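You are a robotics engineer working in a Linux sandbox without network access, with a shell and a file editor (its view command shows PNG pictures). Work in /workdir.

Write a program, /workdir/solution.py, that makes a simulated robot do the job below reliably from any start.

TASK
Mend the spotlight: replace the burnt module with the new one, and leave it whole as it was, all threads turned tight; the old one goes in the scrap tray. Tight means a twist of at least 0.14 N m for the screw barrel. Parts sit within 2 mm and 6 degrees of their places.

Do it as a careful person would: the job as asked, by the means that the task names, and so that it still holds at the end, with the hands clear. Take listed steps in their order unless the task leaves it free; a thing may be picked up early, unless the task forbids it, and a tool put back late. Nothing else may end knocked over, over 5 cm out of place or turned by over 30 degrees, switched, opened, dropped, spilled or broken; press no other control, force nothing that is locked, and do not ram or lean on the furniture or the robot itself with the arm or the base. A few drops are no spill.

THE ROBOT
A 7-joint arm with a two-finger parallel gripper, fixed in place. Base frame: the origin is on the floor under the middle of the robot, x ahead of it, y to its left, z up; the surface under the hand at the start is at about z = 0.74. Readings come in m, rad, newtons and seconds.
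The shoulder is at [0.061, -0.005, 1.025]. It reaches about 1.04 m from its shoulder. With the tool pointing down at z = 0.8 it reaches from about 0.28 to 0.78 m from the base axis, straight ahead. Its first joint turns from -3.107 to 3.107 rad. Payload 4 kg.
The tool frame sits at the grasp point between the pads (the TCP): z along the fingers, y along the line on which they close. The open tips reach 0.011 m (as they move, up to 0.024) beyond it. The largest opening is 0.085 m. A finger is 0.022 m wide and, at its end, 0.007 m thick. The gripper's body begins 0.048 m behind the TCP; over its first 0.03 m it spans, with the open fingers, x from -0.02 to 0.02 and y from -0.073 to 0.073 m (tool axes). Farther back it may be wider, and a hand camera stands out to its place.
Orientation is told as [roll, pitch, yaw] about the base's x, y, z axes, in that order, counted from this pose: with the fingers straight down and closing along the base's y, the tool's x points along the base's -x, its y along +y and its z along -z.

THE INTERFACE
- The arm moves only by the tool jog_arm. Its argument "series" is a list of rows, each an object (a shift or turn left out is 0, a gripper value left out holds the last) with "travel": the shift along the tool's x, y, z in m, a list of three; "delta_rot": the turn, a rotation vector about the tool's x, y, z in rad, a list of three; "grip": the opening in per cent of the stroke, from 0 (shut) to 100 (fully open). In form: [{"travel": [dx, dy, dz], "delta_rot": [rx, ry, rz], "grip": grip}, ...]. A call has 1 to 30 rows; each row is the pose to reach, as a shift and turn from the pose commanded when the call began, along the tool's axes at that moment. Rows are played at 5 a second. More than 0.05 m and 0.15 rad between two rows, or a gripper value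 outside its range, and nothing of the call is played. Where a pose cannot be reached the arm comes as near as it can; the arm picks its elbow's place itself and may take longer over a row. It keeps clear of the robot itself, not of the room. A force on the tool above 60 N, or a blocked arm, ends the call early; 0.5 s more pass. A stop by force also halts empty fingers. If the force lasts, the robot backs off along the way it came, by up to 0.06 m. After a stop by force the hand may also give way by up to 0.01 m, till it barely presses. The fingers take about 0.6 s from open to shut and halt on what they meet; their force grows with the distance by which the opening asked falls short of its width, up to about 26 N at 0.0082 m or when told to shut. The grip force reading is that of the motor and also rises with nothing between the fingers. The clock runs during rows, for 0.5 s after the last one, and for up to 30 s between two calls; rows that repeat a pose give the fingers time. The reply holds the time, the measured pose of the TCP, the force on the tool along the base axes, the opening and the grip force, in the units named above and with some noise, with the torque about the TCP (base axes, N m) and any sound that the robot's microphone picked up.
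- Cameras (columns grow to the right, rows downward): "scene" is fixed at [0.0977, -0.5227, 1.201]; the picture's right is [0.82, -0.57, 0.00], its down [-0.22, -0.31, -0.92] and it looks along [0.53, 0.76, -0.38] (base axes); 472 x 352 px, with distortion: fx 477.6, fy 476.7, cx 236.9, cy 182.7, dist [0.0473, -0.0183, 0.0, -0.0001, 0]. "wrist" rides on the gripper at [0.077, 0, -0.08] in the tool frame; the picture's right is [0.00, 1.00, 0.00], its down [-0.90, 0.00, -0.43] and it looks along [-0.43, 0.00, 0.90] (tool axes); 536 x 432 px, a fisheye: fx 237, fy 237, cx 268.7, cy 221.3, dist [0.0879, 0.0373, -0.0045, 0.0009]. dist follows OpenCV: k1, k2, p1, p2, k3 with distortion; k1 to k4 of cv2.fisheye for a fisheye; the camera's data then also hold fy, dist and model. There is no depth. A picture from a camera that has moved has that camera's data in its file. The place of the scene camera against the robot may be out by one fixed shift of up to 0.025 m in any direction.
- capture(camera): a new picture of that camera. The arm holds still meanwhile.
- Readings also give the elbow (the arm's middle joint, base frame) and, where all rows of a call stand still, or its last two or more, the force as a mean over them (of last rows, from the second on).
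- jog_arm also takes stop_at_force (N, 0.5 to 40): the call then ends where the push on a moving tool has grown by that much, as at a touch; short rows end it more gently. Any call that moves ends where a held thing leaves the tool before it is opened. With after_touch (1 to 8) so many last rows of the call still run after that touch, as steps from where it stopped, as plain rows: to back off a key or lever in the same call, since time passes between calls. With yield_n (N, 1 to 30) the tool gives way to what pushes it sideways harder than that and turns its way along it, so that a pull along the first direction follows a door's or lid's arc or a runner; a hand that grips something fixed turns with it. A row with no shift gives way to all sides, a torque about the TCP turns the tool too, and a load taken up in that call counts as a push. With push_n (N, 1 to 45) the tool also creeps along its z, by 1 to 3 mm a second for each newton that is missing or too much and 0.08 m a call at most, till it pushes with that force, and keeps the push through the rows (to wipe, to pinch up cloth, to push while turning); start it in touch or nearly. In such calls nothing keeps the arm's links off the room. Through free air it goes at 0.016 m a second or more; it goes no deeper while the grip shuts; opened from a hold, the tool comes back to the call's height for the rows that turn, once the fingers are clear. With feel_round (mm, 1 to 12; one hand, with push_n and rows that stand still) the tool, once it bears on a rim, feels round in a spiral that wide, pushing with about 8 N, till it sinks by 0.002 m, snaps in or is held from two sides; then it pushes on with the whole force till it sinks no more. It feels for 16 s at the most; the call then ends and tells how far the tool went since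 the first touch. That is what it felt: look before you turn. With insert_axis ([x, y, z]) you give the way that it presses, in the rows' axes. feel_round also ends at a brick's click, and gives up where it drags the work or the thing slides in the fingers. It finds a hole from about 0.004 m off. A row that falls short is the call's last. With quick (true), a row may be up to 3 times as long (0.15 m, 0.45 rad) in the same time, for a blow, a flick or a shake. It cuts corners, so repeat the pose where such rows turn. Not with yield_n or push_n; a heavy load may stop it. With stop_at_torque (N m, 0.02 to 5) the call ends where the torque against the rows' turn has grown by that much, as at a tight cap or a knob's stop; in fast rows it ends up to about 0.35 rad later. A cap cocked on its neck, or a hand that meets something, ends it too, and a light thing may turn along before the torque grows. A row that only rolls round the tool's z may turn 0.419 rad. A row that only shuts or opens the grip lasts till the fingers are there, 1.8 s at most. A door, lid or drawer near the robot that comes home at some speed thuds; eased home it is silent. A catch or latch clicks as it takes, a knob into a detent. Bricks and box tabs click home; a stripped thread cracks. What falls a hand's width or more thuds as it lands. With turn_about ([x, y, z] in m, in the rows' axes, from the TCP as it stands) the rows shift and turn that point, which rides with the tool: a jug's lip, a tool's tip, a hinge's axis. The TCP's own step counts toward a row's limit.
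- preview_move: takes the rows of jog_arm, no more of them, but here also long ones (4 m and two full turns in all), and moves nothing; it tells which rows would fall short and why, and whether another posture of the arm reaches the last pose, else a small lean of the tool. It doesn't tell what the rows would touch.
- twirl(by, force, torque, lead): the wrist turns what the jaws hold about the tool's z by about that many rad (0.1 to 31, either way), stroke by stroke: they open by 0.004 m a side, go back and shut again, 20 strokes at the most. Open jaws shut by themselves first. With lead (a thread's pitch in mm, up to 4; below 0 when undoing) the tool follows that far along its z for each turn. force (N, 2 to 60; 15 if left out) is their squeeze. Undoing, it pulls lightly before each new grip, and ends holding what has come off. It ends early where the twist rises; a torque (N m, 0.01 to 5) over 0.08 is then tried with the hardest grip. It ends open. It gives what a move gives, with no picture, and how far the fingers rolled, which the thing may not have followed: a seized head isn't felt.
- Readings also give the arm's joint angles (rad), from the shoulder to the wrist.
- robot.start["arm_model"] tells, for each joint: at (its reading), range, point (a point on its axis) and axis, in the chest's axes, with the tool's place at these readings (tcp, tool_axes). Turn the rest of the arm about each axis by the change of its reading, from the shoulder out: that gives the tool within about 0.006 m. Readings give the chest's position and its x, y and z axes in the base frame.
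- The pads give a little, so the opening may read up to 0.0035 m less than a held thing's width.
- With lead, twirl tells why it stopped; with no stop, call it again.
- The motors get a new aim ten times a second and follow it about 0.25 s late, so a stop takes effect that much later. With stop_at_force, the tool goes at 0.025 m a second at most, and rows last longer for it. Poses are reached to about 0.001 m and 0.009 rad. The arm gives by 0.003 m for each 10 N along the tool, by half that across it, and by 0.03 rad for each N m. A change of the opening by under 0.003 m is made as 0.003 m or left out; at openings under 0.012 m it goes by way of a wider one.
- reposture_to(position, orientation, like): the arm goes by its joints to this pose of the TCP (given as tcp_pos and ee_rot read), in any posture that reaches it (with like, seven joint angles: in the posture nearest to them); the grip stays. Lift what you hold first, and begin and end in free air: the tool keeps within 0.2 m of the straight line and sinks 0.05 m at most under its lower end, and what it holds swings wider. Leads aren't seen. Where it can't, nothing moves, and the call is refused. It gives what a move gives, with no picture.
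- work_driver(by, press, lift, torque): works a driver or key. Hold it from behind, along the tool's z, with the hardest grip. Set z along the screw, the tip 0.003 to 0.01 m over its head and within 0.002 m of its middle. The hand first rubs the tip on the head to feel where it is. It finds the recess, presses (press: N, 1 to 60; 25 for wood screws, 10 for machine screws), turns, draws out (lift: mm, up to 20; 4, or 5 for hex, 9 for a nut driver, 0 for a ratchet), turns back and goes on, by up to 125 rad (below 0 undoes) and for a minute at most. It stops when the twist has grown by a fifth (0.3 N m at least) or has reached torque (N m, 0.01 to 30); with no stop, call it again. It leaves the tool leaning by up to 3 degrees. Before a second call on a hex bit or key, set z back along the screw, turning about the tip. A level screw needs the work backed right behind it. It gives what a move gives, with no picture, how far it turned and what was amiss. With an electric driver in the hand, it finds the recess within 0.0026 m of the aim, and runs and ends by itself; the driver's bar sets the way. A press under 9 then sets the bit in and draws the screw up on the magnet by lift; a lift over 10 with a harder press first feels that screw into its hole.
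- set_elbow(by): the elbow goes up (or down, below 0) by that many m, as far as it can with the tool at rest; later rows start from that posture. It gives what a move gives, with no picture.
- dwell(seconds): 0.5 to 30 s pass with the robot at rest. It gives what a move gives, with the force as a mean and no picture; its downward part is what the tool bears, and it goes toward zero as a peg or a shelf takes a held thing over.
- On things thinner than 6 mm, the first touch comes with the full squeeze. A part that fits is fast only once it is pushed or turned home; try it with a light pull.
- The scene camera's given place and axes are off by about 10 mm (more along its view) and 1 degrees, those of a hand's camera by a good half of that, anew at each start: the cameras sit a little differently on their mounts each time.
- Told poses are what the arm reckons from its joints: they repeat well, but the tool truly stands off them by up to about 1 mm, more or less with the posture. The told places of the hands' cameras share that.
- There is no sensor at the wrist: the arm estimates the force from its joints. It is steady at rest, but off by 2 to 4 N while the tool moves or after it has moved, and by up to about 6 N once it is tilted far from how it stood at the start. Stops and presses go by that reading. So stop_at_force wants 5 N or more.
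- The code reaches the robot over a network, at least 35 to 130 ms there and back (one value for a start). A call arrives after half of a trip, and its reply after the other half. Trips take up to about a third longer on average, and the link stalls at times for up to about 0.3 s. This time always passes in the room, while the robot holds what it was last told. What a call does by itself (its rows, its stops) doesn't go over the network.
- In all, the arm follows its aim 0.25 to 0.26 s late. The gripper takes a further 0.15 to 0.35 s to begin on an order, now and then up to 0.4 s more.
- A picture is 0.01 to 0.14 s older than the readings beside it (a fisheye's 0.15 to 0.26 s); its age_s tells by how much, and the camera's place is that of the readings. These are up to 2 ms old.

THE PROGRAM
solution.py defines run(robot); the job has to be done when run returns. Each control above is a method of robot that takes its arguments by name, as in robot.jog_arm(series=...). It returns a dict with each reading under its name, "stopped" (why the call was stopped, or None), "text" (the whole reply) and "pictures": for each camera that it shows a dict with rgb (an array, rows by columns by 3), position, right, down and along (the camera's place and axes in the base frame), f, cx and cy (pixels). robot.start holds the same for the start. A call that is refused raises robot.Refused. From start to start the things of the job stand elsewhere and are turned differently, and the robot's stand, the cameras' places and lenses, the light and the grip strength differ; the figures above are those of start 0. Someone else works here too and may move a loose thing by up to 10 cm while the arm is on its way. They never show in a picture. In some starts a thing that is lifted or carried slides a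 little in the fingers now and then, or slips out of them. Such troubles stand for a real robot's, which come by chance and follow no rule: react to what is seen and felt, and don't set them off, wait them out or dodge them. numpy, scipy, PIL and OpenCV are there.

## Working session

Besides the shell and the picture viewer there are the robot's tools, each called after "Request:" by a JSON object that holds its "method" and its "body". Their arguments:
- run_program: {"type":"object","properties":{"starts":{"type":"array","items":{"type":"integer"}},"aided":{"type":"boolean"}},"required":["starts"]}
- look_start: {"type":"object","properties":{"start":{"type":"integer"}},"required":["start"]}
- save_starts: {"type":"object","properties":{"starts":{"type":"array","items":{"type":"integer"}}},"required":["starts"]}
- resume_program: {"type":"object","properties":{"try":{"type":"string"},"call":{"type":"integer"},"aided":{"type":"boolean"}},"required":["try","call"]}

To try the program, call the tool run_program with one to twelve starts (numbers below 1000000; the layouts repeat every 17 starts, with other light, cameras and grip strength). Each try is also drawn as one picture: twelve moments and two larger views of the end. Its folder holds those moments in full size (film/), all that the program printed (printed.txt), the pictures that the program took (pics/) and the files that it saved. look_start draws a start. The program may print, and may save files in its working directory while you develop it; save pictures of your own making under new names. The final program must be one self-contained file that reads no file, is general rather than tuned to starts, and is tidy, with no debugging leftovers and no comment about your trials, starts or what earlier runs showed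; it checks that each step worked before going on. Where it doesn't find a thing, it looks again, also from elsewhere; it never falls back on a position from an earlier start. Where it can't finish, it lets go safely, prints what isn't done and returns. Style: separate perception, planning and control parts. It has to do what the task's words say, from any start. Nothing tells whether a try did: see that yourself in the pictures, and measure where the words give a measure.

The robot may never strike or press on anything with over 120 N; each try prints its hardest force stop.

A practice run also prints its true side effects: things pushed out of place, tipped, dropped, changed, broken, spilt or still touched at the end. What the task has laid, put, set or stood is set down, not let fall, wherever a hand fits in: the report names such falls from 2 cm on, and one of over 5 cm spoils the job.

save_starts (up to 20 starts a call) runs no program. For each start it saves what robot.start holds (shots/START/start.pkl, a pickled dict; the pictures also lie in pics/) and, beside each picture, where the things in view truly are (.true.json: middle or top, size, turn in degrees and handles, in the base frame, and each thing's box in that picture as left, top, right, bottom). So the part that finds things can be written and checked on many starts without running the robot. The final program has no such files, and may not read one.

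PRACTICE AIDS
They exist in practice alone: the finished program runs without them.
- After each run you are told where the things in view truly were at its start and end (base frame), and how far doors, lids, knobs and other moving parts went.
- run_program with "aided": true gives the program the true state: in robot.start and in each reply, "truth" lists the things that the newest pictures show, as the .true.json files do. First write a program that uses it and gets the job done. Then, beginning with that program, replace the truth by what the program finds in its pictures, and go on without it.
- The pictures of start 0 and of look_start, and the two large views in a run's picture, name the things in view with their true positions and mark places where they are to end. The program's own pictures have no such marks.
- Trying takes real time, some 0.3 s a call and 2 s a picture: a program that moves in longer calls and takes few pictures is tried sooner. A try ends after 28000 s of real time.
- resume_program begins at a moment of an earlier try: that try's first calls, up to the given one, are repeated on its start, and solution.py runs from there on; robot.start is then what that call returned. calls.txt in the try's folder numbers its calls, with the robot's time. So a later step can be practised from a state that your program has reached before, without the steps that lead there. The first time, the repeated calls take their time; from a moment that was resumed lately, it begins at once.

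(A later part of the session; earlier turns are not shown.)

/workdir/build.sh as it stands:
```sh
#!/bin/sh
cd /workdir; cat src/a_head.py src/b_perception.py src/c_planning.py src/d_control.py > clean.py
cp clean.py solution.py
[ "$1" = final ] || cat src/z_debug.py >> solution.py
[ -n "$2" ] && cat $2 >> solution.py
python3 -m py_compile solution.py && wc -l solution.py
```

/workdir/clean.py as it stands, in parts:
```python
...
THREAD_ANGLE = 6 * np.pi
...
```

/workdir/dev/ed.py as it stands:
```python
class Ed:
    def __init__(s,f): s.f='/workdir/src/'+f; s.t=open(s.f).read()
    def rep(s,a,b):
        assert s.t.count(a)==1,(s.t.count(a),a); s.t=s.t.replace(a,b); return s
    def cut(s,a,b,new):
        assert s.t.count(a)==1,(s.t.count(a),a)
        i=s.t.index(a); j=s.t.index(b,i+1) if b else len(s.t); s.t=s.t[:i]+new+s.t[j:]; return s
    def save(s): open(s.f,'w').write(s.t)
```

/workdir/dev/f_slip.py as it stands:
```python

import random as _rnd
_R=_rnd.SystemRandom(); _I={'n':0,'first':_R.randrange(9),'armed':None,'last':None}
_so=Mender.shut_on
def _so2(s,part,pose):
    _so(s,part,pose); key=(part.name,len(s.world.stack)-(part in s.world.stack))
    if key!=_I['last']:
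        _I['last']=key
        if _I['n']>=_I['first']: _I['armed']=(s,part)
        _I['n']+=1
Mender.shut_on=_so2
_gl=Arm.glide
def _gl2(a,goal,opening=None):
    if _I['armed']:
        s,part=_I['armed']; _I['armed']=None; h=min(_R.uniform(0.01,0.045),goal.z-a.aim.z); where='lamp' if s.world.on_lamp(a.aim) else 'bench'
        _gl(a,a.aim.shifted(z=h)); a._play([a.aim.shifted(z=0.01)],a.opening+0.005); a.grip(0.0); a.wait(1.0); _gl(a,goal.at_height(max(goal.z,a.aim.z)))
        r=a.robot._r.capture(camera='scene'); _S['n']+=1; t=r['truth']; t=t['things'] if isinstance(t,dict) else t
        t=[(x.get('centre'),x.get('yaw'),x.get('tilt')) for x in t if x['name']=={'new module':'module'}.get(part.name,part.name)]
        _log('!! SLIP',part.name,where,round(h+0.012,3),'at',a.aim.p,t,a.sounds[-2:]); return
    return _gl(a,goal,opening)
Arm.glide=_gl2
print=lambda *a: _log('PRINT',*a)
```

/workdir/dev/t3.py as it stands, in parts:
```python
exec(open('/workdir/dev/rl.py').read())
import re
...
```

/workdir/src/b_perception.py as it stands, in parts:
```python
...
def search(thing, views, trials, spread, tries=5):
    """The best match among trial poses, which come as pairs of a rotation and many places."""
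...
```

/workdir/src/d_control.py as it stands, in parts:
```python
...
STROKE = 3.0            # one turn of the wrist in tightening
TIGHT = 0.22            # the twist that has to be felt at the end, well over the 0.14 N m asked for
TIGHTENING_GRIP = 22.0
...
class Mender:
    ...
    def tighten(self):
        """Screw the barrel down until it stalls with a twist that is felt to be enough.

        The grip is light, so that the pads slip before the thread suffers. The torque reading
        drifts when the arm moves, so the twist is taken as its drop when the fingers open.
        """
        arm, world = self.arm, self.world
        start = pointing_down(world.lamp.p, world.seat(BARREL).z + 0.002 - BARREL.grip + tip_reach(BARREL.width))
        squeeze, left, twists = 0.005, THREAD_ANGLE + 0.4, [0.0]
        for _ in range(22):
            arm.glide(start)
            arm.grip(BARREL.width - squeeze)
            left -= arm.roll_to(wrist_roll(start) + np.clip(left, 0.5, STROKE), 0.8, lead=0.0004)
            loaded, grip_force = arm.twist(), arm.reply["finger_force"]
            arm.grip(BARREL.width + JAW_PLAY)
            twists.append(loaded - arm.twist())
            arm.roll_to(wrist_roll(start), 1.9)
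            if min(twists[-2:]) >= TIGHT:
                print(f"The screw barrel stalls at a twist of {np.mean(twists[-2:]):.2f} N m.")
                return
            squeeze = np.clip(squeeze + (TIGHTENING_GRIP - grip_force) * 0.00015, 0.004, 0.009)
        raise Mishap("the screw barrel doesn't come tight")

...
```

Request:
{"method": "run_program", "body": {"starts": [150,151,152,153,154,155,156,157,158,159,160,161]}}

```text
start 150: the program ran to its end; ended at 512 s after 355 calls; force stops 0; side effects: none; picture: runs/031_start150/film.png
truly, at the start (base frame, m): module middle [0.702, 0.28, 0.759], turned -90.0 degrees; frosted lens middle [0.742, 0.08, 0.852], turned -90.0 degrees; screw barrel middle [0.742, 0.08, 0.829], turned -90.0 degrees; scrap tray top [0.734, -0.188, 0.744], turned -82.0 degrees; spotlight body middle [0.742, 0.08, 0.784], turned -90.0 degrees
truly, at the end (base frame, m): frosted lens middle [0.742, 0.08, 0.852], turned -87.0 degrees; screw barrel middle [0.742, 0.08, 0.829], turned -89.0 degrees; burnt module middle [0.734, -0.188, 0.745], turned -90.0 degrees; scrap tray top [0.735, -0.188, 0.744], turned -82.0 degrees; spotlight body middle [0.742, 0.08, 0.784], turned -91.0 degrees
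The screw barrel stalls at a twist of 0.56 N m.
The spotlight is mended and tight, and the burnt module is in the scrap tray.

start 151: the program ran to its end; ended at 539 s after 371 calls; force stops 0; side effects: none; picture: runs/031_start151/film.png
truly, at the start (base frame, m): module middle [0.652, 0.43, 0.759], turned -90.0 degrees; frosted lens middle [0.692, 0.23, 0.852], turned -90.0 degrees; screw barrel middle [0.692, 0.23, 0.829], turned -90.0 degrees; scrap tray top [0.603, 0.049, 0.744], turned -111.0 degrees
truly, at the end (base frame, m): frosted lens middle [0.692, 0.229, 0.852], turned -90.0 degrees; screw barrel middle [0.692, 0.23, 0.829], turned -91.0 degrees; burnt module middle [0.604, 0.051, 0.745], turned -90.0 degrees; scrap tray top [0.603, 0.049, 0.744], turned -111.0 degrees; spotlight body middle [0.692, 0.23, 0.784], turned -91.0 degrees; scrap tray middle [0.603, 0.049, 0.755], turned -111.0 degrees
The screw barrel stalls at a twist of 0.50 N m.
The spotlight is mended and tight, and the burnt module is in the scrap tray.

start 152: the program ran to its end; ended at 511 s after 354 calls; force stops 0; side effects: none; picture: runs/031_start152/film.png
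truly, at the start (base frame, m): module middle [0.652, 0.38, 0.759], turned -90.0 degrees; frosted lens middle [0.692, 0.18, 0.852], turned -90.0 degrees; screw barrel middle [0.692, 0.18, 0.829], turned -90.0 degrees; scrap tray top [0.585, -0.062, 0.744], turned -123.0 degrees; scrap tray middle [0.585, -0.062, 0.755], turned -123.0 degrees; spotlight body middle [0.692, 0.18, 0.784], turned -90.0 degrees
truly, at the end (base frame, m): frosted lens middle [0.693, 0.179, 0.852], turned -91.0 degrees; screw barrel middle [0.692, 0.18, 0.829], turned -88.0 degrees; burnt module middle [0.585, -0.062, 0.745], turned -90.0 degrees; scrap tray top [0.586, -0.062, 0.744], turned -123.0 degrees; spotlight body middle [0.692, 0.18, 0.784], turned -91.0 degrees; scrap tray middle [0.586, -0.062, 0.755], turned -123.0 degrees
The screw barrel stalls at a twist of 0.40 N m.
The spotlight is mended and tight, and the burnt module is in the scrap tray.

start 153: the program ran to its end; ended at 516 s after 354 calls; force stops 0; side effects: none; picture: runs/031_start153/film.png
truly, at the start (base frame, m): module middle [0.602, 0.33, 0.759], turned -90.0 degrees; frosted lens middle [0.642, 0.13, 0.852], turned -90.0 degrees; screw barrel middle [0.642, 0.13, 0.829], turned -90.0 degrees; scrap tray top [0.549, -0.117, 0.744], turned -114.0 degrees; bulb body middle [0.602, -0.362, 0.78], turned 0.0 degrees; scrap tray middle [0.549, -0.117, 0.755], turned -114.0 degrees; bulb body middle [0.602, -0.44, 0.78], turned 0.0 degrees; bulb driver middle [0.687, -0.362, 0.761], turned -90.0 degrees; bulb body middle [0.602, -0.518, 0.78], turned 0.0 degrees; bulb driver middle [0.687, -0.44, 0.761], turned -90.0 degrees; bulb driver middle [0.687, -0.518, 0.761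], turned -90.0 degrees
truly, at the end (base frame, m): frosted lens middle [0.642, 0.13, 0.852], turned -95.0 degrees; screw barrel middle [0.642, 0.13, 0.829], turned -90.0 degrees; burnt module middle [0.549, -0.116, 0.745], turned -90.0 degrees; scrap tray top [0.549, -0.117, 0.744], turned -114.0 degrees; spotlight body middle [0.642, 0.13, 0.784], turned -91.0 degrees; leaflet middle [0.851, 0.18, 0.873], turned -94.0 degrees; scrap tray middle [0.549, -0.117, 0.755], turned -114.0 degrees
The screw barrel stalls at a twist of 0.42 N m.
The spotlight is mended and tight, and the burnt module is in the scrap tray.

start 154: the program ran to its end; ended at 526 s after 359 calls; force stops 0; side effects: none; picture: runs/031_start154/film.png
truly, at the start (base frame, m): module middle [0.702, 0.23, 0.759], turned -90.0 degrees; frosted lens middle [0.742, 0.03, 0.852], turned -90.0 degrees; screw barrel middle [0.742, 0.03, 0.829], turned -90.0 degrees; scrap tray top [0.642, -0.238, 0.744], turned -128.0 degrees; scrap tray middle [0.642, -0.238, 0.755], turned -128.0 degrees; bulb body middle [0.702, -0.462, 0.78], turned 0.0 degrees
truly, at the end (base frame, m): frosted lens middle [0.742, 0.03, 0.852], turned -90.0 degrees; screw barrel middle [0.742, 0.03, 0.829], turned -90.0 degrees; burnt module middle [0.643, -0.239, 0.745], turned -90.0 degrees; scrap tray top [0.642, -0.238, 0.744], turned -128.0 degrees; spotlight body middle [0.742, 0.03, 0.784], turned -91.0 degrees
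The screw barrel stalls at a twist of 0.39 N m.
The spotlight is mended and tight, and the burnt module is in the scrap tray.

start 155: the program ran to its end; ended at 540 s after 364 calls; force stops 0; side effects: none; picture: runs/031_start155/film.png
truly, at the start (base frame, m): module middle [0.552, 0.28, 0.759], turned -90.0 degrees; frosted lens middle [0.592, 0.08, 0.852], turned -90.0 degrees; screw barrel middle [0.592, 0.08, 0.829], turned -90.0 degrees; scrap tray top [0.573, -0.159, 0.744], turned -129.0 degrees; scrap tray middle [0.573, -0.159, 0.755], turned -129.0 degrees; bulb body middle [0.552, -0.412, 0.78], turned 0.0 degrees; bulb body middle [0.552, -0.49, 0.78], turned 0.0 degrees; bulb driver middle [0.637, -0.412, 0.761], turned -90.0 degrees
truly, at the end (base frame, m): frosted lens middle [0.592, 0.081, 0.852], turned -88.0 degrees; screw barrel middle [0.592, 0.08, 0.829], turned -88.0 degrees; burnt module middle [0.574, -0.159, 0.745], turned -90.0 degrees; scrap tray top [0.574, -0.159, 0.744], turned -129.0 degrees; spotlight body middle [0.592, 0.08, 0.784], turned -91.0 degrees; leaflet middle [0.785, 0.174, 0.873], turned -77.0 degrees; scrap tray middle [0.574, -0.159, 0.755], turned -129.0 degrees
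The screw barrel stalls at a twist of 0.47 N m.
The spotlight is mended and tight, and the burnt module is in the scrap tray.

start 156: the program ran to its end; ended at 520 s after 359 calls; force stops 0; side effects: none; picture: runs/031_start156/film.png
truly, at the start (base frame, m): module middle [0.652, 0.28, 0.759], turned -90.0 degrees; frosted lens middle [0.692, 0.08, 0.852], turned -90.0 degrees; screw barrel middle [0.692, 0.08, 0.829], turned -90.0 degrees; scrap tray top [0.63, -0.175, 0.744], turned -61.0 degrees; spotlight body middle [0.692, 0.08, 0.784], turned -90.0 degrees; scrap tray middle [0.63, -0.175, 0.755], turned -61.0 degrees
truly, at the end (base frame, m): frosted lens middle [0.693, 0.08, 0.852], turned -90.0 degrees; screw barrel middle [0.692, 0.08, 0.829], turned -89.0 degrees; burnt module middle [0.63, -0.174, 0.745], turned -90.0 degrees; scrap tray top [0.63, -0.175, 0.744], turned -61.0 degrees; spotlight body middle [0.692, 0.08, 0.784], turned -91.0 degrees; leaflet middle [0.917, 0.136, 0.873], turned -81.0 degrees
The screw barrel stalls at a twist of 0.45 N m.
The spotlight is mended and tight, and the burnt module is in the scrap tray.

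start 157: the program ran to its end; ended at 507 s after 354 calls; force stops 0; side effects: none; picture: runs/031_start157/film.png
truly, at the start (base frame, m): module middle [0.602, 0.33, 0.759], turned -90.0 degrees; frosted lens middle [0.642, 0.13, 0.852], turned -90.0 degrees; screw barrel middle [0.642, 0.13, 0.829], turned -90.0 degrees; scrap tray top [0.612, -0.052, 0.744], turned -99.0 degrees; spotlight body middle [0.642, 0.13, 0.784], turned -90.0 degrees
truly, at the end (base frame, m): frosted lens middle [0.642, 0.129, 0.852], turned -90.0 degrees; screw barrel middle [0.642, 0.13, 0.829], turned -90.0 degrees; burnt module middle [0.612, -0.052, 0.745], turned -90.0 degrees; scrap tray top [0.612, -0.052, 0.744], turned -99.0 degrees; spotlight body middle [0.642, 0.13, 0.784], turned -91.0 degrees; scrap tray middle [0.612, -0.052, 0.755], turned -99.0 degrees; leaflet middle [0.875, 0.213, 0.873], turned -75.0 degrees
The screw barrel stalls at a twist of 0.39 N m.
The spotlight is mended and tight, and the burnt module is in the scrap tray.

start 158: the program ran to its end; ended at 849 s after 577 calls; force stops 0; side effects: none; picture: runs/031_start158/film.png
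truly, at the start (base frame, m): module middle [0.602, 0.38, 0.759], turned -90.0 degrees; frosted lens middle [0.642, 0.18, 0.852], turned -90.0 degrees; screw barrel middle [0.642, 0.18, 0.829], turned -90.0 degrees; scrap tray top [0.607, -0.08, 0.744], turned -124.0 degrees; scrap tray middle [0.607, -0.08, 0.755], turned -124.0 degrees; spotlight body middle [0.642, 0.18, 0.784], turned -90.0 degrees
truly, at the end (base frame, m): frosted lens middle [0.641, 0.18, 0.852], turned -81.0 degrees; screw barrel middle [0.642, 0.18, 0.829], turned -86.0 degrees; burnt module middle [0.607, -0.08, 0.745], turned -90.0 degrees; scrap tray top [0.607, -0.08, 0.744], turned -124.0 degrees; spotlight body middle [0.642, 0.18, 0.784], turned -91.0 degrees; scrap tray middle [0.607, -0.08, 0.755], turned -124.0 degrees; leaflet middle [0.869, 0.056, 0.873], turned -81.0 degrees
Trying again: the screw barrel doesn't come tight.
The screw barrel stalls at a twist of 0.34 N m.
The spotlight is mended and tight, and the burnt module is in the scrap tray.

start 159: the program ran to its end; ended at 515 s after 360 calls; force stops 0; side effects: none; picture: runs/031_start159/film.png
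truly, at the start (base frame, m): module middle [0.602, 0.38, 0.759], turned -90.0 degrees; frosted lens middle [0.642, 0.18, 0.852], turned -90.0 degrees; screw barrel middle [0.642, 0.18, 0.829], turned -90.0 degrees; scrap tray top [0.65, 0.024, 0.744], turned -91.0 degrees; bulb body middle [0.602, -0.312, 0.78], turned 0.0 degrees; scrap tray middle [0.65, 0.024, 0.755], turned -91.0 degrees; bulb body middle [0.602, -0.39, 0.78], turned 0.0 degrees
truly, at the end (base frame, m): frosted lens middle [0.641, 0.18, 0.852], turned -90.0 degrees; screw barrel middle [0.642, 0.18, 0.829], turned -90.0 degrees; burnt module middle [0.65, 0.024, 0.745], turned -90.0 degrees; scrap tray top [0.65, 0.024, 0.744], turned -91.0 degrees; spotlight body middle [0.642, 0.18, 0.784], turned -91.0 degrees; scrap tray middle [0.65, 0.024, 0.755], turned -91.0 degrees; leaflet middle [0.89, 0.114, 0.873], turned -85.0 degrees
The screw barrel stalls at a twist of 0.73 N m.
The spotlight is mended and tight, and the burnt module is in the scrap tray.

start 160: the program ran to its end; ended at 510 s after 355 calls; force stops 0; side effects: none; picture: runs/031_start160/film.png
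truly, at the start (base frame, m): module middle [0.652, 0.43, 0.759], turned -90.0 degrees; frosted lens middle [0.692, 0.23, 0.852], turned -90.0 degrees; screw barrel middle [0.692, 0.23, 0.829], turned -90.0 degrees; scrap tray top [0.66, 0.014, 0.744], turned -69.0 degrees
truly, at the end (base frame, m): frosted lens middle [0.693, 0.231, 0.852], turned -93.0 degrees; screw barrel middle [0.692, 0.23, 0.829], turned -89.0 degrees; burnt module middle [0.661, 0.015, 0.745], turned -90.0 degrees; scrap tray top [0.66, 0.014, 0.744], turned -69.0 degrees; spotlight body middle [0.692, 0.23, 0.784], turned -91.0 degrees; scrap tray middle [0.66, 0.014, 0.755], turned -69.0 degrees; leaflet middle [0.901, 0.344, 0.873], turned -78.0 degrees
The screw barrel stalls at a twist of 0.38 N m.
The spotlight is mended and tight, and the burnt module is in the scrap tray.

start 161: the program ran to its end; ended at 527 s after 367 calls; force stops 0; side effects: none; picture: runs/031_start161/film.png
truly, at the start (base frame, m): module middle [0.602, 0.331, 0.759], turned -89.0 degrees; frosted lens middle [0.642, 0.13, 0.852], turned -90.0 degrees; screw barrel middle [0.642, 0.13, 0.829], turned -90.0 degrees; scrap tray top [0.753, -0.115, 0.744], turned -91.0 degrees; spotlight body middle [0.642, 0.13, 0.784], turned -90.0 degrees; scrap tray middle [0.753, -0.115, 0.755], turned -91.0 degrees
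truly, at the end (base frame, m): frosted lens middle [0.641, 0.13, 0.852], turned -90.0 degrees; screw barrel middle [0.642, 0.13, 0.829], turned -91.0 degrees; burnt module middle [0.753, -0.114, 0.745], turned -91.0 degrees; scrap tray top [0.754, -0.115, 0.744], turned -91.0 degrees; spotlight body middle [0.642, 0.13, 0.784], turned -91.0 degrees; leaflet middle [0.855, 0.206, 0.873], turned -101.0 degrees
The screw barrel stalls at a twist of 0.47 N m.
The spotlight is mended and tight, and the burnt module is in the scrap tray.
```

```bash
cd /workdir && python3 dev/ev.py runs/031*/log.txt | cut -c1-190; python3 - <<'E'
import re,glob,numpy as np
for f in sorted(glob.glob('/workdir/runs/031*/log.txt')+['/workdir/runs/030_start141/log.txt','/workdir/runs/030_start146/log.txt']):
    out=[];tw=[];F=None
    for l in open(f):
        if '> tighten' in l: out.append('|'); n=0
        m=re.search(r'\. dwell.* w \S+ (\S+)',l)
        if m and float(m[1])>3: F=float(m[1])
        m=re.search(r'= twist  -> (\S+)',l)
        if m:
            tw.append(float(m[1]))
            if len(tw)==2:
                n+=1
                if n>6: out.append(f'{F:.0f}:{tw[0]-tw[1]:.2f}')
                tw=[]
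    print(f[14:-8],*out)
E
```

```text
031_start150 p8 barrel@shut_on dx0.0 dz0.9 dt-0.1;
031_start151 p16 barrel@shut_on dx-0.1 dz1.2 dt0.0;
031_start152 high 2.1@c167;
031_start153 p8 barrel@shut_on dx0.1 dz0.9 dt0.0; high 1.9@c167;
031_start154
031_start155 p8 barrel@shut_on dx0.0 dz1.1 dt-0.3;
031_start156
031_start157 high 2.0@c167;
031_start158 p13 barrel@line_up dx0.0 dz3.5 dt-0.1; 
   615.3 c442     !! RAISE tighten the screw barrel doesn't come tight
031_start159 p28 cup@park dx0.1 dz-3.2 dt-0.1; p38 clamp@park dx-0.1 dz3.2 dt0.0; p63 clamp@sight dx0.0 dz1.8 dt-0.2; high 5.0@c214;
031_start160 p8 barrel@shut_on dx0.0 dz1.3 dt-0.1;
031_start161 high 2.2@c171;
('confirm', 'new module') 12 0.79:152/v58 0.81:161/v60 0.85:154/v60 0.87:151/v66 0.87:155/v58
('hand', 'burnt module') 60 0.64:161/p46 0.69:153/p46 0.71:155/p46 0.71:161/p48 0.74:151/p52
('hand', 'frosted lens') 120 0.77:152/p18 0.78:152/p79 0.78:152/p80 0.78:155/p82 0.78:161/p84
('hand', 'new module') 60 0.74:156/p59 0.8:156/p56 0.81:159/p57 0.82:158/p58 0.84:151/p62
('hand', 'screw barrel') 152 0.74:154/p10 0.75:151/p16 0.76:151/p17 0.76:151/p19 0.76:151/p98
('sight', 'screw barrel') 39 0.0:155/v84 0.0:161/v86 0.88:158/v92 0.89:150/v6 0.89:154/v94
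('sight', 'spotlight body') 24 0.79:155/v63 0.8:158/v64 0.82:160/v63 0.83:153/v63 0.84:150/v63
030_start141 | 18:0.10 22:0.32 22:0.22 22:0.25 22:0.12 22:0.32 22:0.31
030_start146 | 24:0.26 24:0.21 21:0.21 24:0.35 20:0.23
031_start150 | 23:0.62 21:0.51
031_start151 | 22:0.57 17:0.44
031_start152 | 22:0.41 21:0.38
031_start153 | 22:0.37 20:0.48
031_start154 | 22:0.38 22:0.39
031_start155 | 22:0.43 21:0.52
031_start156 | 22:0.43 21:0.48
031_start157 | 23:0.49 22:0.29
031_start158 | 22:0.23 20:0.20 22:0.45 22:0.21 22:0.33 21:0.19 23:0.23 23:0.13 22:0.19 22:0.15 22:0.07 21:0.08 23:0.40 21:0.09 24:0.28 21:0.16 | 23:0.15 19:0.33 24:0.35
031_start159 | 25:0.68 20:0.78
031_start160 | 25:0.47 17:0.29
031_start161 | 21:0.40 23:0.54
```

```bash
cd /workdir && grep -il "crack" runs/*/*.txt | head; grep -oh "HEARD [a-z ,]*" runs/*/log.txt | sort | uniq -c; ls; ls runs | cut -d_ -f1 | uniq -c | tr '\n' ' '; awk '/> tighten/{n++} n==1' runs/031_start158/log.txt | sed -n 44,62p | cut -c1-170
```

```text
     82 HEARD pop  
     77 HEARD snap  
__pycache__
build.sh
clean.py
dev
pics
runs
shots
solution.py
src
src_022
src_023
src_027
start0
v
      1 002       1 003       1 004       1 005       1 006       1 007       1 008       1 009       1 010       1 011       1 012       8 013       4 014      12 015       1 016       4 017       1 018       1 019      12 020      12 021      12 022       3 023      12 024      12 025       2 026      12 027       2 028       6 029       6 030      12 031  491.2 c339        . jog_arm {} [641.7 179.9 844.3] [0.0, 0.002, -1.569] F [1.2, -0.9, -0.4] T [0.31, 0.09, 0.2] w 0.058 19.7   
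 493.7 c341        . dwell  [641.9 179.7 844. ] [-0.002, 0.0, -2.063] F [0.2, -1.9, -1.4] T [0.26, 0.01, 0.16] w 0.0583 20.5   
 493.7 c341     = twist  -> 0.2050
 494.9 c342        . jog_arm {} [642.  179.8 844. ] [-0.002, 0.0, -2.072] F [1.2, -1.0, -1.5] T [0.27, 0.07, 0.0] w 0.0725 0.1   
 496.0 c343        . dwell  [641.9 179.7 844. ] [-0.002, 0.0, -2.072] F [1.3, -1.1, -1.5] T [0.29, 0.08, 0.0] w 0.0725 0.1   
 496.0 c343     = twist  -> 0.0000
 499.4 c346        . jog_arm {} [641.7 179.9 844. ] [-0.002, 0.0, -1.569] F [1.5, -0.5, 0.8] T [0.14, 0.17, 0.05] w 0.058 22.0   
 501.9 c348        . dwell  [642.1 180.1 843.8] [-0.002, -0.001, -2.061] F [2.1, 1.8, -0.3] T [0.07, -0.16, 0.41] w 0.0583 22.5   
 501.9 c348     = twist  -> 0.4250
 503.0 c349        . jog_arm {} [642.1 179.7 843.7] [-0.002, -0.002, -2.07] F [0.3, 0.4, -0.4] T [-0.04, -0.03, -0.02] w 0.0725 0.0   
 504.1 c350        . dwell  [642.1 179.8 843.7] [-0.002, -0.002, -2.07] F [0.3, 0.5, -0.4] T [-0.06, -0.03, -0.02] w 0.0725 0.1   
 504.1 c350     = twist  -> -0.0200
 507.5 c353        . jog_arm {} [641.7 179.8 844.2] [-0.002, 0.0, -1.572] F [0.0, -0.7, -0.3] T [0.18, -0.14, 0.02] w 0.058 22.0   
 510.0 c355        . dwell  [641.8 179.5 843.8] [-0.002, 0.0, -2.061] F [2.2, -0.3, -0.6] T [0.0, 0.25, 0.31] w 0.0583 22.2   
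 510.0 c355     = twist  -> 0.3350
 511.2 c356        . jog_arm {} [641.8 179.5 843.8] [-0.002, 0.0, -2.07] F [1.5, 0.1, -0.7] T [-0.05, 0.13, 0.13] w 0.0725 0.0   
 512.2 c357        . dwell  [641.8 179.5 843.8] [-0.002, 0.0, -2.07] F [1.3, 0.0, -0.7] T [-0.04, 0.1, 0.13] w 0.0725 0.0   
 512.2 c357     = twist  -> 0.1300
 515.9 c360        . jog_arm {} [641.7 179.8 844.5] [-0.003, 0.002, -1.574] F [0.9, -1.7, 0.0] T [0.29, 0.08, 0.04] w 0.058 21.8   
```

```bash
cd /workdir && cat > /tmp/e5.py <<'E'
import sys; sys.path.insert(0,'/workdir/dev')
from ed import Ed
Ed('d_control.py').rep('TIGHT = 0.22 ','TIGHT = 0.25 ').rep('''        The grip is light, so that the pads slip before the thread suffers. The torque reading
        drifts when the arm moves, so the twist is taken as its drop when the fingers open.
''','''        The grip is light, so that the pads slip before the thread suffers; it grows only if they
        slip too soon. The torque reading drifts when the arm moves, so the twist is taken as its
        drop when the fingers open.
''').rep('''        squeeze, left, twists = 0.005, THREAD_ANGLE + 0.4, [0.0]
''','''        squeeze, wanted_force = 0.005, TIGHTENING_GRIP
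        left, twists = THREAD_ANGLE + 0.4, [0.0]
''').rep('''            squeeze = np.clip(squeeze + (TIGHTENING_GRIP - grip_force) * 0.00015, 0.004, 0.009)
''','''            if left < 0.1 and twists[-1] < TIGHT and np.mean(twists[-2:]) > TIGHT / 3:
                wanted_force += 4.0
            squeeze = np.clip(squeeze + (wanted_force - grip_force) * 0.00015, 0.004, 0.01)
''').save()
E
python3 /tmp/e5.py && ./build.sh; cat > dev/tw.py <<'E'
import re,sys
for f in sys.argv[1:]:
    out=[];tw=[];F=None
    for l in open(f):
        if '> tighten' in l: out.append('|'); n=0
        m=re.search(r'\. dwell.* w \S+ (\S+)',l)
        if m and float(m[1])>3: F=float(m[1])
        m=re.search(r'= twist  -> (\S+)',l)
        if m:
            tw.append(float(m[1]))
            if len(tw)==2:
                n+=1
                if n>6: out.append(f'{F:.0f}:{tw[0]-tw[1]:.2f}')
                tw=[]
    print(f[5:-8],*out)
E
```

```text
1409 solution.py
```

Request:
{"method": "run_program", "body": {"starts": [158,162,163,164,165,166,167,168,169,170,171,172]}}

```text
start 158: the program ran to its end; ended at 510 s after 354 calls; force stops 0; side effects: none; picture: runs/032_start158/film.png
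truly, at the start (base frame, m): module middle [0.602, 0.38, 0.759], turned -90.0 degrees; frosted lens middle [0.642, 0.18, 0.852], turned -90.0 degrees; screw barrel middle [0.642, 0.18, 0.829], turned -90.0 degrees; scrap tray top [0.607, -0.08, 0.744], turned -124.0 degrees; scrap tray middle [0.607, -0.08, 0.755], turned -124.0 degrees; spotlight body middle [0.642, 0.18, 0.784], turned -90.0 degrees
truly, at the end (base frame, m): frosted lens middle [0.641, 0.18, 0.852], turned -77.0 degrees; screw barrel middle [0.642, 0.18, 0.829], turned -91.0 degrees; burnt module middle [0.607, -0.08, 0.745], turned -90.0 degrees; scrap tray top [0.607, -0.08, 0.744], turned -124.0 degrees; spotlight body middle [0.642, 0.18, 0.784], turned -91.0 degrees; scrap tray middle [0.607, -0.08, 0.755], turned -124.0 degrees; leaflet middle [0.869, 0.056, 0.873], turned -81.0 degrees
The screw barrel stalls at a twist of 0.53 N m.
The spotlight is mended and tight, and the burnt module is in the scrap tray.

start 162: the program ran to its end; ended at 527 s after 359 calls; force stops 0; side effects: none; picture: runs/032_start162/film.png
truly, at the start (base frame, m): module middle [0.652, 0.28, 0.759], turned -90.0 degrees; frosted lens middle [0.692, 0.08, 0.852], turned -90.0 degrees; screw barrel middle [0.692, 0.08, 0.829], turned -90.0 degrees; scrap tray top [0.7, -0.128, 0.744], turned -128.0 degrees
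truly, at the end (base frame, m): frosted lens middle [0.691, 0.081, 0.852], turned -79.0 degrees; screw barrel middle [0.692, 0.08, 0.829], turned -88.0 degrees; burnt module middle [0.7, -0.127, 0.745], turned -90.0 degrees; scrap tray top [0.7, -0.128, 0.744], turned -128.0 degrees; spotlight body middle [0.692, 0.08, 0.784], turned -91.0 degrees; scrap tray middle [0.7, -0.128, 0.755], turned -128.0 degrees
The screw barrel stalls at a twist of 0.45 N m.
The spotlight is mended and tight, and the burnt module is in the scrap tray.

start 163: the program ran to its end; ended at 497 s after 354 calls; force stops 0; side effects: none; picture: runs/032_start163/film.png
truly, at the start (base frame, m): module middle [0.552, 0.38, 0.759], turned -90.0 degrees; frosted lens middle [0.592, 0.18, 0.852], turned -90.0 degrees; screw barrel middle [0.592, 0.18, 0.829], turned -90.0 degrees; scrap tray top [0.552, -0.05, 0.744], turned -63.0 degrees
truly, at the end (base frame, m): frosted lens middle [0.593, 0.18, 0.852], turned -90.0 degrees; screw barrel middle [0.592, 0.18, 0.829], turned -90.0 degrees; burnt module middle [0.553, -0.05, 0.745], turned -90.0 degrees; scrap tray top [0.552, -0.05, 0.744], turned -63.0 degrees; spotlight body middle [0.592, 0.18, 0.784], turned -91.0 degrees; leaflet middle [0.805, 0.17, 0.873], turned -87.0 degrees; scrap tray middle [0.552, -0.05, 0.755], turned -63.0 degrees
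The screw barrel stalls at a twist of 0.54 N m.
The spotlight is mended and tight, and the burnt module is in the scrap tray.

start 164: the program ran to its end; ended at 507 s after 354 calls; force stops 0; side effects: none; picture: runs/032_start164/film.png
truly, at the start (base frame, m): module middle [0.602, 0.38, 0.759], turned -90.0 degrees; frosted lens middle [0.642, 0.18, 0.852], turned -90.0 degrees; screw barrel middle [0.642, 0.18, 0.829], turned -90.0 degrees; scrap tray top [0.654, -0.079, 0.744], turned -98.0 degrees; spotlight body middle [0.642, 0.18, 0.784], turned -90.0 degrees
truly, at the end (base frame, m): frosted lens middle [0.642, 0.18, 0.852], turned -87.0 degrees; screw barrel middle [0.642, 0.18, 0.829], turned -88.0 degrees; burnt module middle [0.653, -0.078, 0.745], turned -90.0 degrees; scrap tray top [0.654, -0.079, 0.744], turned -98.0 degrees; spotlight body middle [0.642, 0.18, 0.784], turned -91.0 degrees; scrap tray middle [0.654, -0.079, 0.755], turned -98.0 degrees; leaflet middle [0.898, 0.06, 0.873], turned -94.0 degrees
The screw barrel stalls at a twist of 0.35 N m.
The spotlight is mended and tight, and the burnt module is in the scrap tray.

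start 165: the program ran to its end; ended at 531 s after 361 calls; force stops 0; side effects: none; picture: runs/032_start165/film.png
truly, at the start (base frame, m): module middle [0.602, 0.33, 0.759], turned -90.0 degrees; frosted lens middle [0.642, 0.13, 0.852], turned -90.0 degrees; screw barrel middle [0.642, 0.13, 0.829], turned -90.0 degrees; scrap tray top [0.665, -0.04, 0.744], turned -100.0 degrees; spotlight body middle [0.642, 0.13, 0.784], turned -90.0 degrees
truly, at the end (base frame, m): frosted lens middle [0.641, 0.13, 0.852], turned -91.0 degrees; screw barrel middle [0.642, 0.13, 0.829], turned -90.0 degrees; burnt module middle [0.665, -0.039, 0.745], turned -90.0 degrees; scrap tray top [0.666, -0.04, 0.744], turned -100.0 degrees; spotlight body middle [0.642, 0.13, 0.784], turned -91.0 degrees; scrap tray middle [0.666, -0.04, 0.755], turned -100.0 degrees; leaflet middle [0.918, 0.134, 0.873], turned -73.0 degrees
The screw barrel stalls at a twist of 0.51 N m.
The spotlight is mended and tight, and the burnt module is in the scrap tray.

start 166: the program ran to its end; ended at 534 s after 359 calls; force stops 0; side effects: none; picture: runs/032_start166/film.png
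truly, at the start (base frame, m): module middle [0.652, 0.38, 0.759], turned -90.0 degrees; frosted lens middle [0.692, 0.18, 0.852], turned -90.0 degrees; screw barrel middle [0.692, 0.18, 0.829], turned -90.0 degrees; scrap tray top [0.749, -0.014, 0.744], turned -85.0 degrees; spotlight body middle [0.692, 0.18, 0.784], turned -90.0 degrees
truly, at the end (base frame, m): frosted lens middle [0.692, 0.18, 0.852], turned -90.0 degrees; screw barrel middle [0.692, 0.18, 0.829], turned -90.0 degrees; burnt module middle [0.75, -0.014, 0.745], turned -90.0 degrees; scrap tray top [0.75, -0.014, 0.744], turned -85.0 degrees; spotlight body middle [0.692, 0.18, 0.784], turned -91.0 degrees; scrap tray middle [0.75, -0.014, 0.755], turned -85.0 degrees
The screw barrel stalls at a twist of 0.42 N m.
The spotlight is mended and tight, and the burnt module is in the scrap tray.

start 167: the program ran to its end; ended at 527 s after 357 calls; force stops 0; side effects: none; picture: runs/032_start167/film.png
truly, at the start (base frame, m): module middle [0.702, 0.28, 0.759], turned -90.0 degrees; frosted lens middle [0.742, 0.08, 0.852], turned -90.0 degrees; screw barrel middle [0.742, 0.08, 0.829], turned -90.0 degrees; scrap tray top [0.734, -0.188, 0.744], turned -82.0 degrees
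truly, at the end (base frame, m): frosted lens middle [0.743, 0.081, 0.852], turned -90.0 degrees; screw barrel middle [0.742, 0.08, 0.829], turned -90.0 degrees; burnt module middle [0.735, -0.188, 0.745], turned -90.0 degrees; scrap tray top [0.735, -0.188, 0.744], turned -82.0 degrees; spotlight body middle [0.742, 0.08, 0.784], turned -91.0 degrees
The screw barrel stalls at a twist of 0.54 N m.
The spotlight is mended and tight, and the burnt module is in the scrap tray.

start 168: the program ran to its end; ended at 513 s after 363 calls; force stops 0; side effects: none; picture: runs/032_start168/film.png
truly, at the start (base frame, m): module middle [0.652, 0.43, 0.759], turned -90.0 degrees; frosted lens middle [0.692, 0.23, 0.852], turned -90.0 degrees; screw barrel middle [0.692, 0.23, 0.829], turned -90.0 degrees; scrap tray top [0.603, 0.049, 0.744], turned -111.0 degrees
truly, at the end (base frame, m): frosted lens middle [0.692, 0.231, 0.852], turned -91.0 degrees; screw barrel middle [0.692, 0.23, 0.829], turned -90.0 degrees; burnt module middle [0.604, 0.049, 0.745], turned -90.0 degrees; scrap tray top [0.604, 0.049, 0.744], turned -111.0 degrees; spotlight body middle [0.692, 0.23, 0.784], turned -91.0 degrees; scrap tray middle [0.604, 0.049, 0.755], turned -111.0 degrees
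The screw barrel stalls at a twist of 0.57 N m.
The spotlight is mended and tight, and the burnt module is in the scrap tray.

start 169: the program ran to its end; ended at 516 s after 355 calls; force stops 0; side effects: none; picture: runs/032_start169/film.png
truly, at the start (base frame, m): module middle [0.652, 0.38, 0.759], turned -90.0 degrees; frosted lens middle [0.692, 0.18, 0.852], turned -90.0 degrees; screw barrel middle [0.692, 0.18, 0.829], turned -90.0 degrees; scrap tray top [0.585, -0.062, 0.744], turned -123.0 degrees; scrap tray middle [0.585, -0.062, 0.755], turned -123.0 degrees; bulb body middle [0.652, -0.312, 0.78], turned 0.0 degrees
truly, at the end (base frame, m): frosted lens middle [0.692, 0.181, 0.852], turned -96.0 degrees; screw barrel middle [0.692, 0.18, 0.829], turned -90.0 degrees; burnt module middle [0.585, -0.062, 0.745], turned -90.0 degrees; scrap tray top [0.585, -0.062, 0.744], turned -123.0 degrees; spotlight body middle [0.692, 0.18, 0.784], turned -91.0 degrees; scrap tray middle [0.585, -0.062, 0.755], turned -123.0 degrees
The screw barrel stalls at a twist of 0.47 N m.
The spotlight is mended and tight, and the burnt module is in the scrap tray.

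start 170: the program ran to its end; ended at 518 s after 354 calls; force stops 0; side effects: none; picture: runs/032_start170/film.png
truly, at the start (base frame, m): module middle [0.602, 0.33, 0.759], turned -90.0 degrees; frosted lens middle [0.642, 0.13, 0.852], turned -90.0 degrees; screw barrel middle [0.642, 0.13, 0.829], turned -90.0 degrees; scrap tray top [0.549, -0.117, 0.744], turned -114.0 degrees
truly, at the end (base frame, m): frosted lens middle [0.643, 0.13, 0.852], turned -88.0 degrees; screw barrel middle [0.642, 0.13, 0.829], turned -88.0 degrees; burnt module middle [0.549, -0.117, 0.745], turned -90.0 degrees; scrap tray top [0.549, -0.117, 0.744], turned -114.0 degrees; spotlight body middle [0.642, 0.13, 0.784], turned -91.0 degrees; leaflet middle [0.851, 0.18, 0.873], turned -95.0 degrees; scrap tray middle [0.549, -0.117, 0.755], turned -114.0 degrees
The screw barrel stalls at a twist of 0.36 N m.
The spotlight is mended and tight, and the burnt module is in the scrap tray.

start 171: the program ran to its end; ended at 543 s after 359 calls; force stops 0; side effects: none; picture: runs/032_start171/film.png
truly, at the start (base frame, m): module middle [0.702, 0.23, 0.759], turned -90.0 degrees; frosted lens middle [0.742, 0.03, 0.852], turned -90.0 degrees; screw barrel middle [0.742, 0.03, 0.829], turned -90.0 degrees; scrap tray top [0.642, -0.238, 0.744], turned -128.0 degrees; spotlight body middle [0.742, 0.03, 0.784], turned -90.0 degrees
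truly, at the end (base frame, m): frosted lens middle [0.742, 0.029, 0.852], turned -90.0 degrees; screw barrel middle [0.742, 0.03, 0.829], turned -89.0 degrees; burnt module middle [0.642, -0.238, 0.745], turned -90.0 degrees; scrap tray top [0.642, -0.238, 0.744], turned -128.0 degrees; spotlight body middle [0.742, 0.03, 0.784], turned -91.0 degrees
The screw barrel stalls at a twist of 0.47 N m.
The spotlight is mended and tight, and the burnt module is in the scrap tray.

start 172: the program ran to its end; ended at 521 s after 357 calls; force stops 0; side effects: none; picture: runs/032_start172/film.png
truly, at the start (base frame, m): module middle [0.552, 0.28, 0.759], turned -90.0 degrees; frosted lens middle [0.592, 0.08, 0.852], turned -90.0 degrees; screw barrel middle [0.592, 0.08, 0.829], turned -90.0 degrees; scrap tray top [0.573, -0.159, 0.744], turned -129.0 degrees
truly, at the end (base frame, m): frosted lens middle [0.591, 0.08, 0.852], turned -83.0 degrees; screw barrel middle [0.592, 0.08, 0.829], turned -86.0 degrees; burnt module middle [0.574, -0.159, 0.745], turned -90.0 degrees; scrap tray top [0.574, -0.159, 0.744], turned -129.0 degrees; spotlight body middle [0.592, 0.08, 0.784], turned -91.0 degrees; leaflet middle [0.785, 0.174, 0.873], turned -77.0 degrees; scrap tray middle [0.574, -0.159, 0.755], turned -129.0 degrees
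The screw barrel stalls at a twist of 0.29 N m.
The spotlight is mended and tight, and the burnt module is in the scrap tray.
```

```bash
cd /workdir && cp -r src src_032 && python3 dev/ev.py runs/032*/log.txt | sed 's/p[0-9]* barrel@shut_on[^;]*;//g' | cut -c1-150 | awk 'NF>1' | grep -v "'hand'"; python3 dev/tw.py runs/032*/log.txt | awk 'NF>4'
```

```text
032_start163 high 1.9@c167;
032_start165 high 6.4@c240; 
032_start166 high 2.4@c171;
032_start167  high 2.4@c169;
032_start170 p46 module@sight dx0.0 dz1.9 dt0.0;
032_start172 p13 barrel@line_up dx0.4 dz3.4 dt-1.2; high 2.3@c169; p56 module@sight dx0.0 dz2.5 dt-0.1; p64 clamp@sight dx0.0 dz4.2 dt-0.2;
```

```bash
cd /workdir && ./build.sh dev dev/f_slip.py
```

```text
1431 solution.py
```

Request:
{"method": "run_program", "body": {"starts": [162,163,164,165,166,167,168,169], "aided": true}}

```text
start 162: the program ran to its end; ended at 661 s after 467 calls; force stops 0; side effects: none; picture: runs/033_start162/film.png
truly, at the start (base frame, m): module middle [0.652, 0.28, 0.759], turned -90.0 degrees; frosted lens middle [0.692, 0.08, 0.852], turned -90.0 degrees; screw barrel middle [0.692, 0.08, 0.829], turned -90.0 degrees; scrap tray top [0.7, -0.128, 0.744], turned -128.0 degrees
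truly, at the end (base frame, m): frosted lens middle [0.692, 0.081, 0.852], turned -86.0 degrees; screw barrel middle [0.692, 0.08, 0.829], turned -87.0 degrees; burnt module middle [0.701, -0.128, 0.745], turned -90.0 degrees; scrap tray top [0.701, -0.128, 0.744], turned -128.0 degrees; spotlight body middle [0.692, 0.08, 0.784], turned -91.0 degrees; scrap tray middle [0.701, -0.128, 0.755], turned -128.0 degrees

start 163: the program ran to its end; ended at 569 s after 431 calls; force stops 0; side effects: none; picture: runs/033_start163/film.png
truly, at the start (base frame, m): module middle [0.552, 0.38, 0.759], turned -90.0 degrees; frosted lens middle [0.592, 0.18, 0.852], turned -90.0 degrees; screw barrel middle [0.592, 0.18, 0.829], turned -90.0 degrees; scrap tray top [0.552, -0.05, 0.744], turned -63.0 degrees
truly, at the end (base frame, m): module middle [0.593, 0.181, 0.814], turned -91.0 degrees; reflector cup middle [0.406, 0.273, 0.756], turned -67.0 degrees; frosted lens middle [0.477, 0.275, 0.746], turned -89.0 degrees; module clamp middle [0.592, 0.18, 0.821], turned -91.0 degrees; screw barrel middle [0.447, 0.155, 0.773], turned -89.0 degrees; burnt module middle [0.552, -0.05, 0.745], turned -90.0 degrees; scrap tray top [0.552, -0.05, 0.744], turned -63.0 degrees; spotlight body middle [0.592, 0.18, 0.784], turned -91.0 degrees; leaflet middle [0.805, 0.17, 0.873], turned -87.0 degrees; scrap tray middle [0.552, -0.05, 0.755], turned -63.0 degrees

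start 164: the program ran to its end; ended at 502 s after 373 calls; force stops 0; side effects: none; picture: runs/033_start164/film.png
truly, at the start (base frame, m): module middle [0.602, 0.38, 0.759], turned -90.0 degrees; frosted lens middle [0.642, 0.18, 0.852], turned -90.0 degrees; screw barrel middle [0.642, 0.18, 0.829], turned -90.0 degrees; scrap tray top [0.654, -0.079, 0.744], turned -98.0 degrees; spotlight body middle [0.642, 0.18, 0.784], turned -90.0 degrees
truly, at the end (base frame, m): module middle [0.643, 0.18, 0.814], turned -90.0 degrees; reflector cup middle [0.643, 0.18, 0.834], turned -90.0 degrees; frosted lens middle [0.643, 0.18, 0.852], turned -89.0 degrees; module clamp middle [0.642, 0.18, 0.821], turned -91.0 degrees; screw barrel middle [0.525, 0.192, 0.769], turned -69.0 degrees; burnt module middle [0.653, -0.078, 0.745], turned -90.0 degrees; scrap tray top [0.654, -0.079, 0.744], turned -98.0 degrees; spotlight body middle [0.642, 0.18, 0.784], turned -90.0 degrees; scrap tray middle [0.654, -0.079, 0.755], turned -98.0 degrees; leaflet middle [0.898, 0.06, 0.873], turned -94.0 degrees

start 165: the program ran to its end; ended at 540 s after 379 calls; force stops 0; side effects: none; picture: runs/033_start165/film.png
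truly, at the start (base frame, m): module middle [0.602, 0.33, 0.759], turned -90.0 degrees; frosted lens middle [0.642, 0.13, 0.852], turned -90.0 degrees; screw barrel middle [0.642, 0.13, 0.829], turned -90.0 degrees; scrap tray top [0.665, -0.04, 0.744], turned -100.0 degrees; spotlight body middle [0.642, 0.13, 0.784], turned -90.0 degrees
truly, at the end (base frame, m): module middle [0.602, 0.33, 0.759], turned -90.0 degrees; reflector cup middle [0.483, -0.014, 0.756], turned -146.0 degrees; frosted lens middle [0.528, 0.226, 0.746], turned -134.0 degrees; module clamp middle [0.638, 0.128, 0.824], turned -72.0 degrees; screw barrel middle [0.497, 0.104, 0.773], turned -85.0 degrees; burnt module middle [0.641, 0.13, 0.814], turned -91.0 degrees; scrap tray top [0.665, -0.04, 0.744], turned -100.0 degrees; spotlight body middle [0.642, 0.13, 0.784], turned -90.0 degrees; scrap tray middle [0.665, -0.04, 0.755], turned -100.0 degrees; leaflet middle [0.918, 0.134, 0.873], turned -73.0 degrees

start 166: the program ran to its end; ended at 483 s after 342 calls; force stops 0; side effects: none; picture: runs/033_start166/film.png
truly, at the start (base frame, m): module middle [0.652, 0.38, 0.759], turned -90.0 degrees; frosted lens middle [0.692, 0.18, 0.852], turned -90.0 degrees; screw barrel middle [0.692, 0.18, 0.829], turned -90.0 degrees; scrap tray top [0.749, -0.014, 0.744], turned -85.0 degrees; spotlight body middle [0.692, 0.18, 0.784], turned -90.0 degrees
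truly, at the end (base frame, m): module middle [0.692, 0.181, 0.814], turned -90.0 degrees; reflector cup middle [0.573, 0.063, 0.756], turned -93.0 degrees; frosted lens middle [0.577, 0.275, 0.746], turned -88.0 degrees; module clamp middle [0.693, 0.181, 0.821], turned -90.0 degrees; screw barrel middle [0.547, 0.155, 0.773], turned -87.0 degrees; burnt module middle [0.749, -0.015, 0.745], turned -90.0 degrees; scrap tray top [0.75, -0.014, 0.744], turned -85.0 degrees; spotlight body middle [0.693, 0.181, 0.784], turned -90.0 degrees; scrap tray middle [0.75, -0.014, 0.755], turned -85.0 degrees

start 167: the program ran to its end; ended at 537 s after 395 calls; force stops 0; side effects: none; picture: runs/033_start167/film.png
truly, at the start (base frame, m): module middle [0.702, 0.28, 0.759], turned -90.0 degrees; frosted lens middle [0.742, 0.08, 0.852], turned -90.0 degrees; screw barrel middle [0.742, 0.08, 0.829], turned -90.0 degrees; scrap tray top [0.734, -0.188, 0.744], turned -82.0 degrees
truly, at the end (base frame, m): module middle [0.743, 0.08, 0.814], turned -89.0 degrees; reflector cup middle [0.617, -0.053, 0.756], turned -89.0 degrees; frosted lens middle [0.628, 0.175, 0.746], turned -89.0 degrees; module clamp middle [0.742, 0.08, 0.821], turned -89.0 degrees; screw barrel middle [0.597, 0.056, 0.773], turned -88.0 degrees; burnt module middle [0.735, -0.188, 0.745], turned -90.0 degrees; scrap tray top [0.734, -0.188, 0.744], turned -82.0 degrees; spotlight body middle [0.742, 0.08, 0.784], turned -89.0 degrees

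start 168: the program ran to its end; ended at 529 s after 406 calls; force stops 0; side effects: none; picture: runs/033_start168/film.png
truly, at the start (base frame, m): module middle [0.652, 0.43, 0.759], turned -90.0 degrees; frosted lens middle [0.692, 0.23, 0.852], turned -90.0 degrees; screw barrel middle [0.692, 0.23, 0.829], turned -90.0 degrees; scrap tray top [0.603, 0.049, 0.744], turned -111.0 degrees
truly, at the end (base frame, m): module middle [0.692, 0.231, 0.814], turned -89.0 degrees; reflector cup middle [0.515, 0.219, 0.756], turned 1.0 degrees; frosted lens middle [0.532, 0.385, 0.746], turned -90.0 degrees; module clamp middle [0.692, 0.23, 0.821], turned -89.0 degrees; screw barrel middle [0.548, 0.265, 0.773], turned -89.0 degrees; burnt module middle [0.604, 0.049, 0.745], turned -90.0 degrees; scrap tray top [0.603, 0.049, 0.744], turned -111.0 degrees; spotlight body middle [0.692, 0.23, 0.784], turned -89.0 degrees; scrap tray middle [0.603, 0.049, 0.755], turned -111.0 degrees

start 169: the program ran to its end; ended at 581 s after 410 calls; force stops 0; side effects: none; picture: runs/033_start169/film.png
truly, at the start (base frame, m): module middle [0.652, 0.38, 0.759], turned -90.0 degrees; frosted lens middle [0.692, 0.18, 0.852], turned -90.0 degrees; screw barrel middle [0.692, 0.18, 0.829], turned -90.0 degrees; scrap tray top [0.585, -0.062, 0.744], turned -123.0 degrees; scrap tray middle [0.585, -0.062, 0.755], turned -123.0 degrees; bulb body middle [0.652, -0.312, 0.78], turned 0.0 degrees
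truly, at the end (base frame, m): frosted lens middle [0.693, 0.18, 0.852], turned -89.0 degrees; screw barrel middle [0.692, 0.18, 0.829], turned -89.0 degrees; burnt module middle [0.586, -0.062, 0.745], turned -90.0 degrees; scrap tray top [0.585, -0.062, 0.744], turned -123.0 degrees; spotlight body middle [0.692, 0.18, 0.784], turned -91.0 degrees; scrap tray middle [0.585, -0.062, 0.755], turned -123.0 degrees
```

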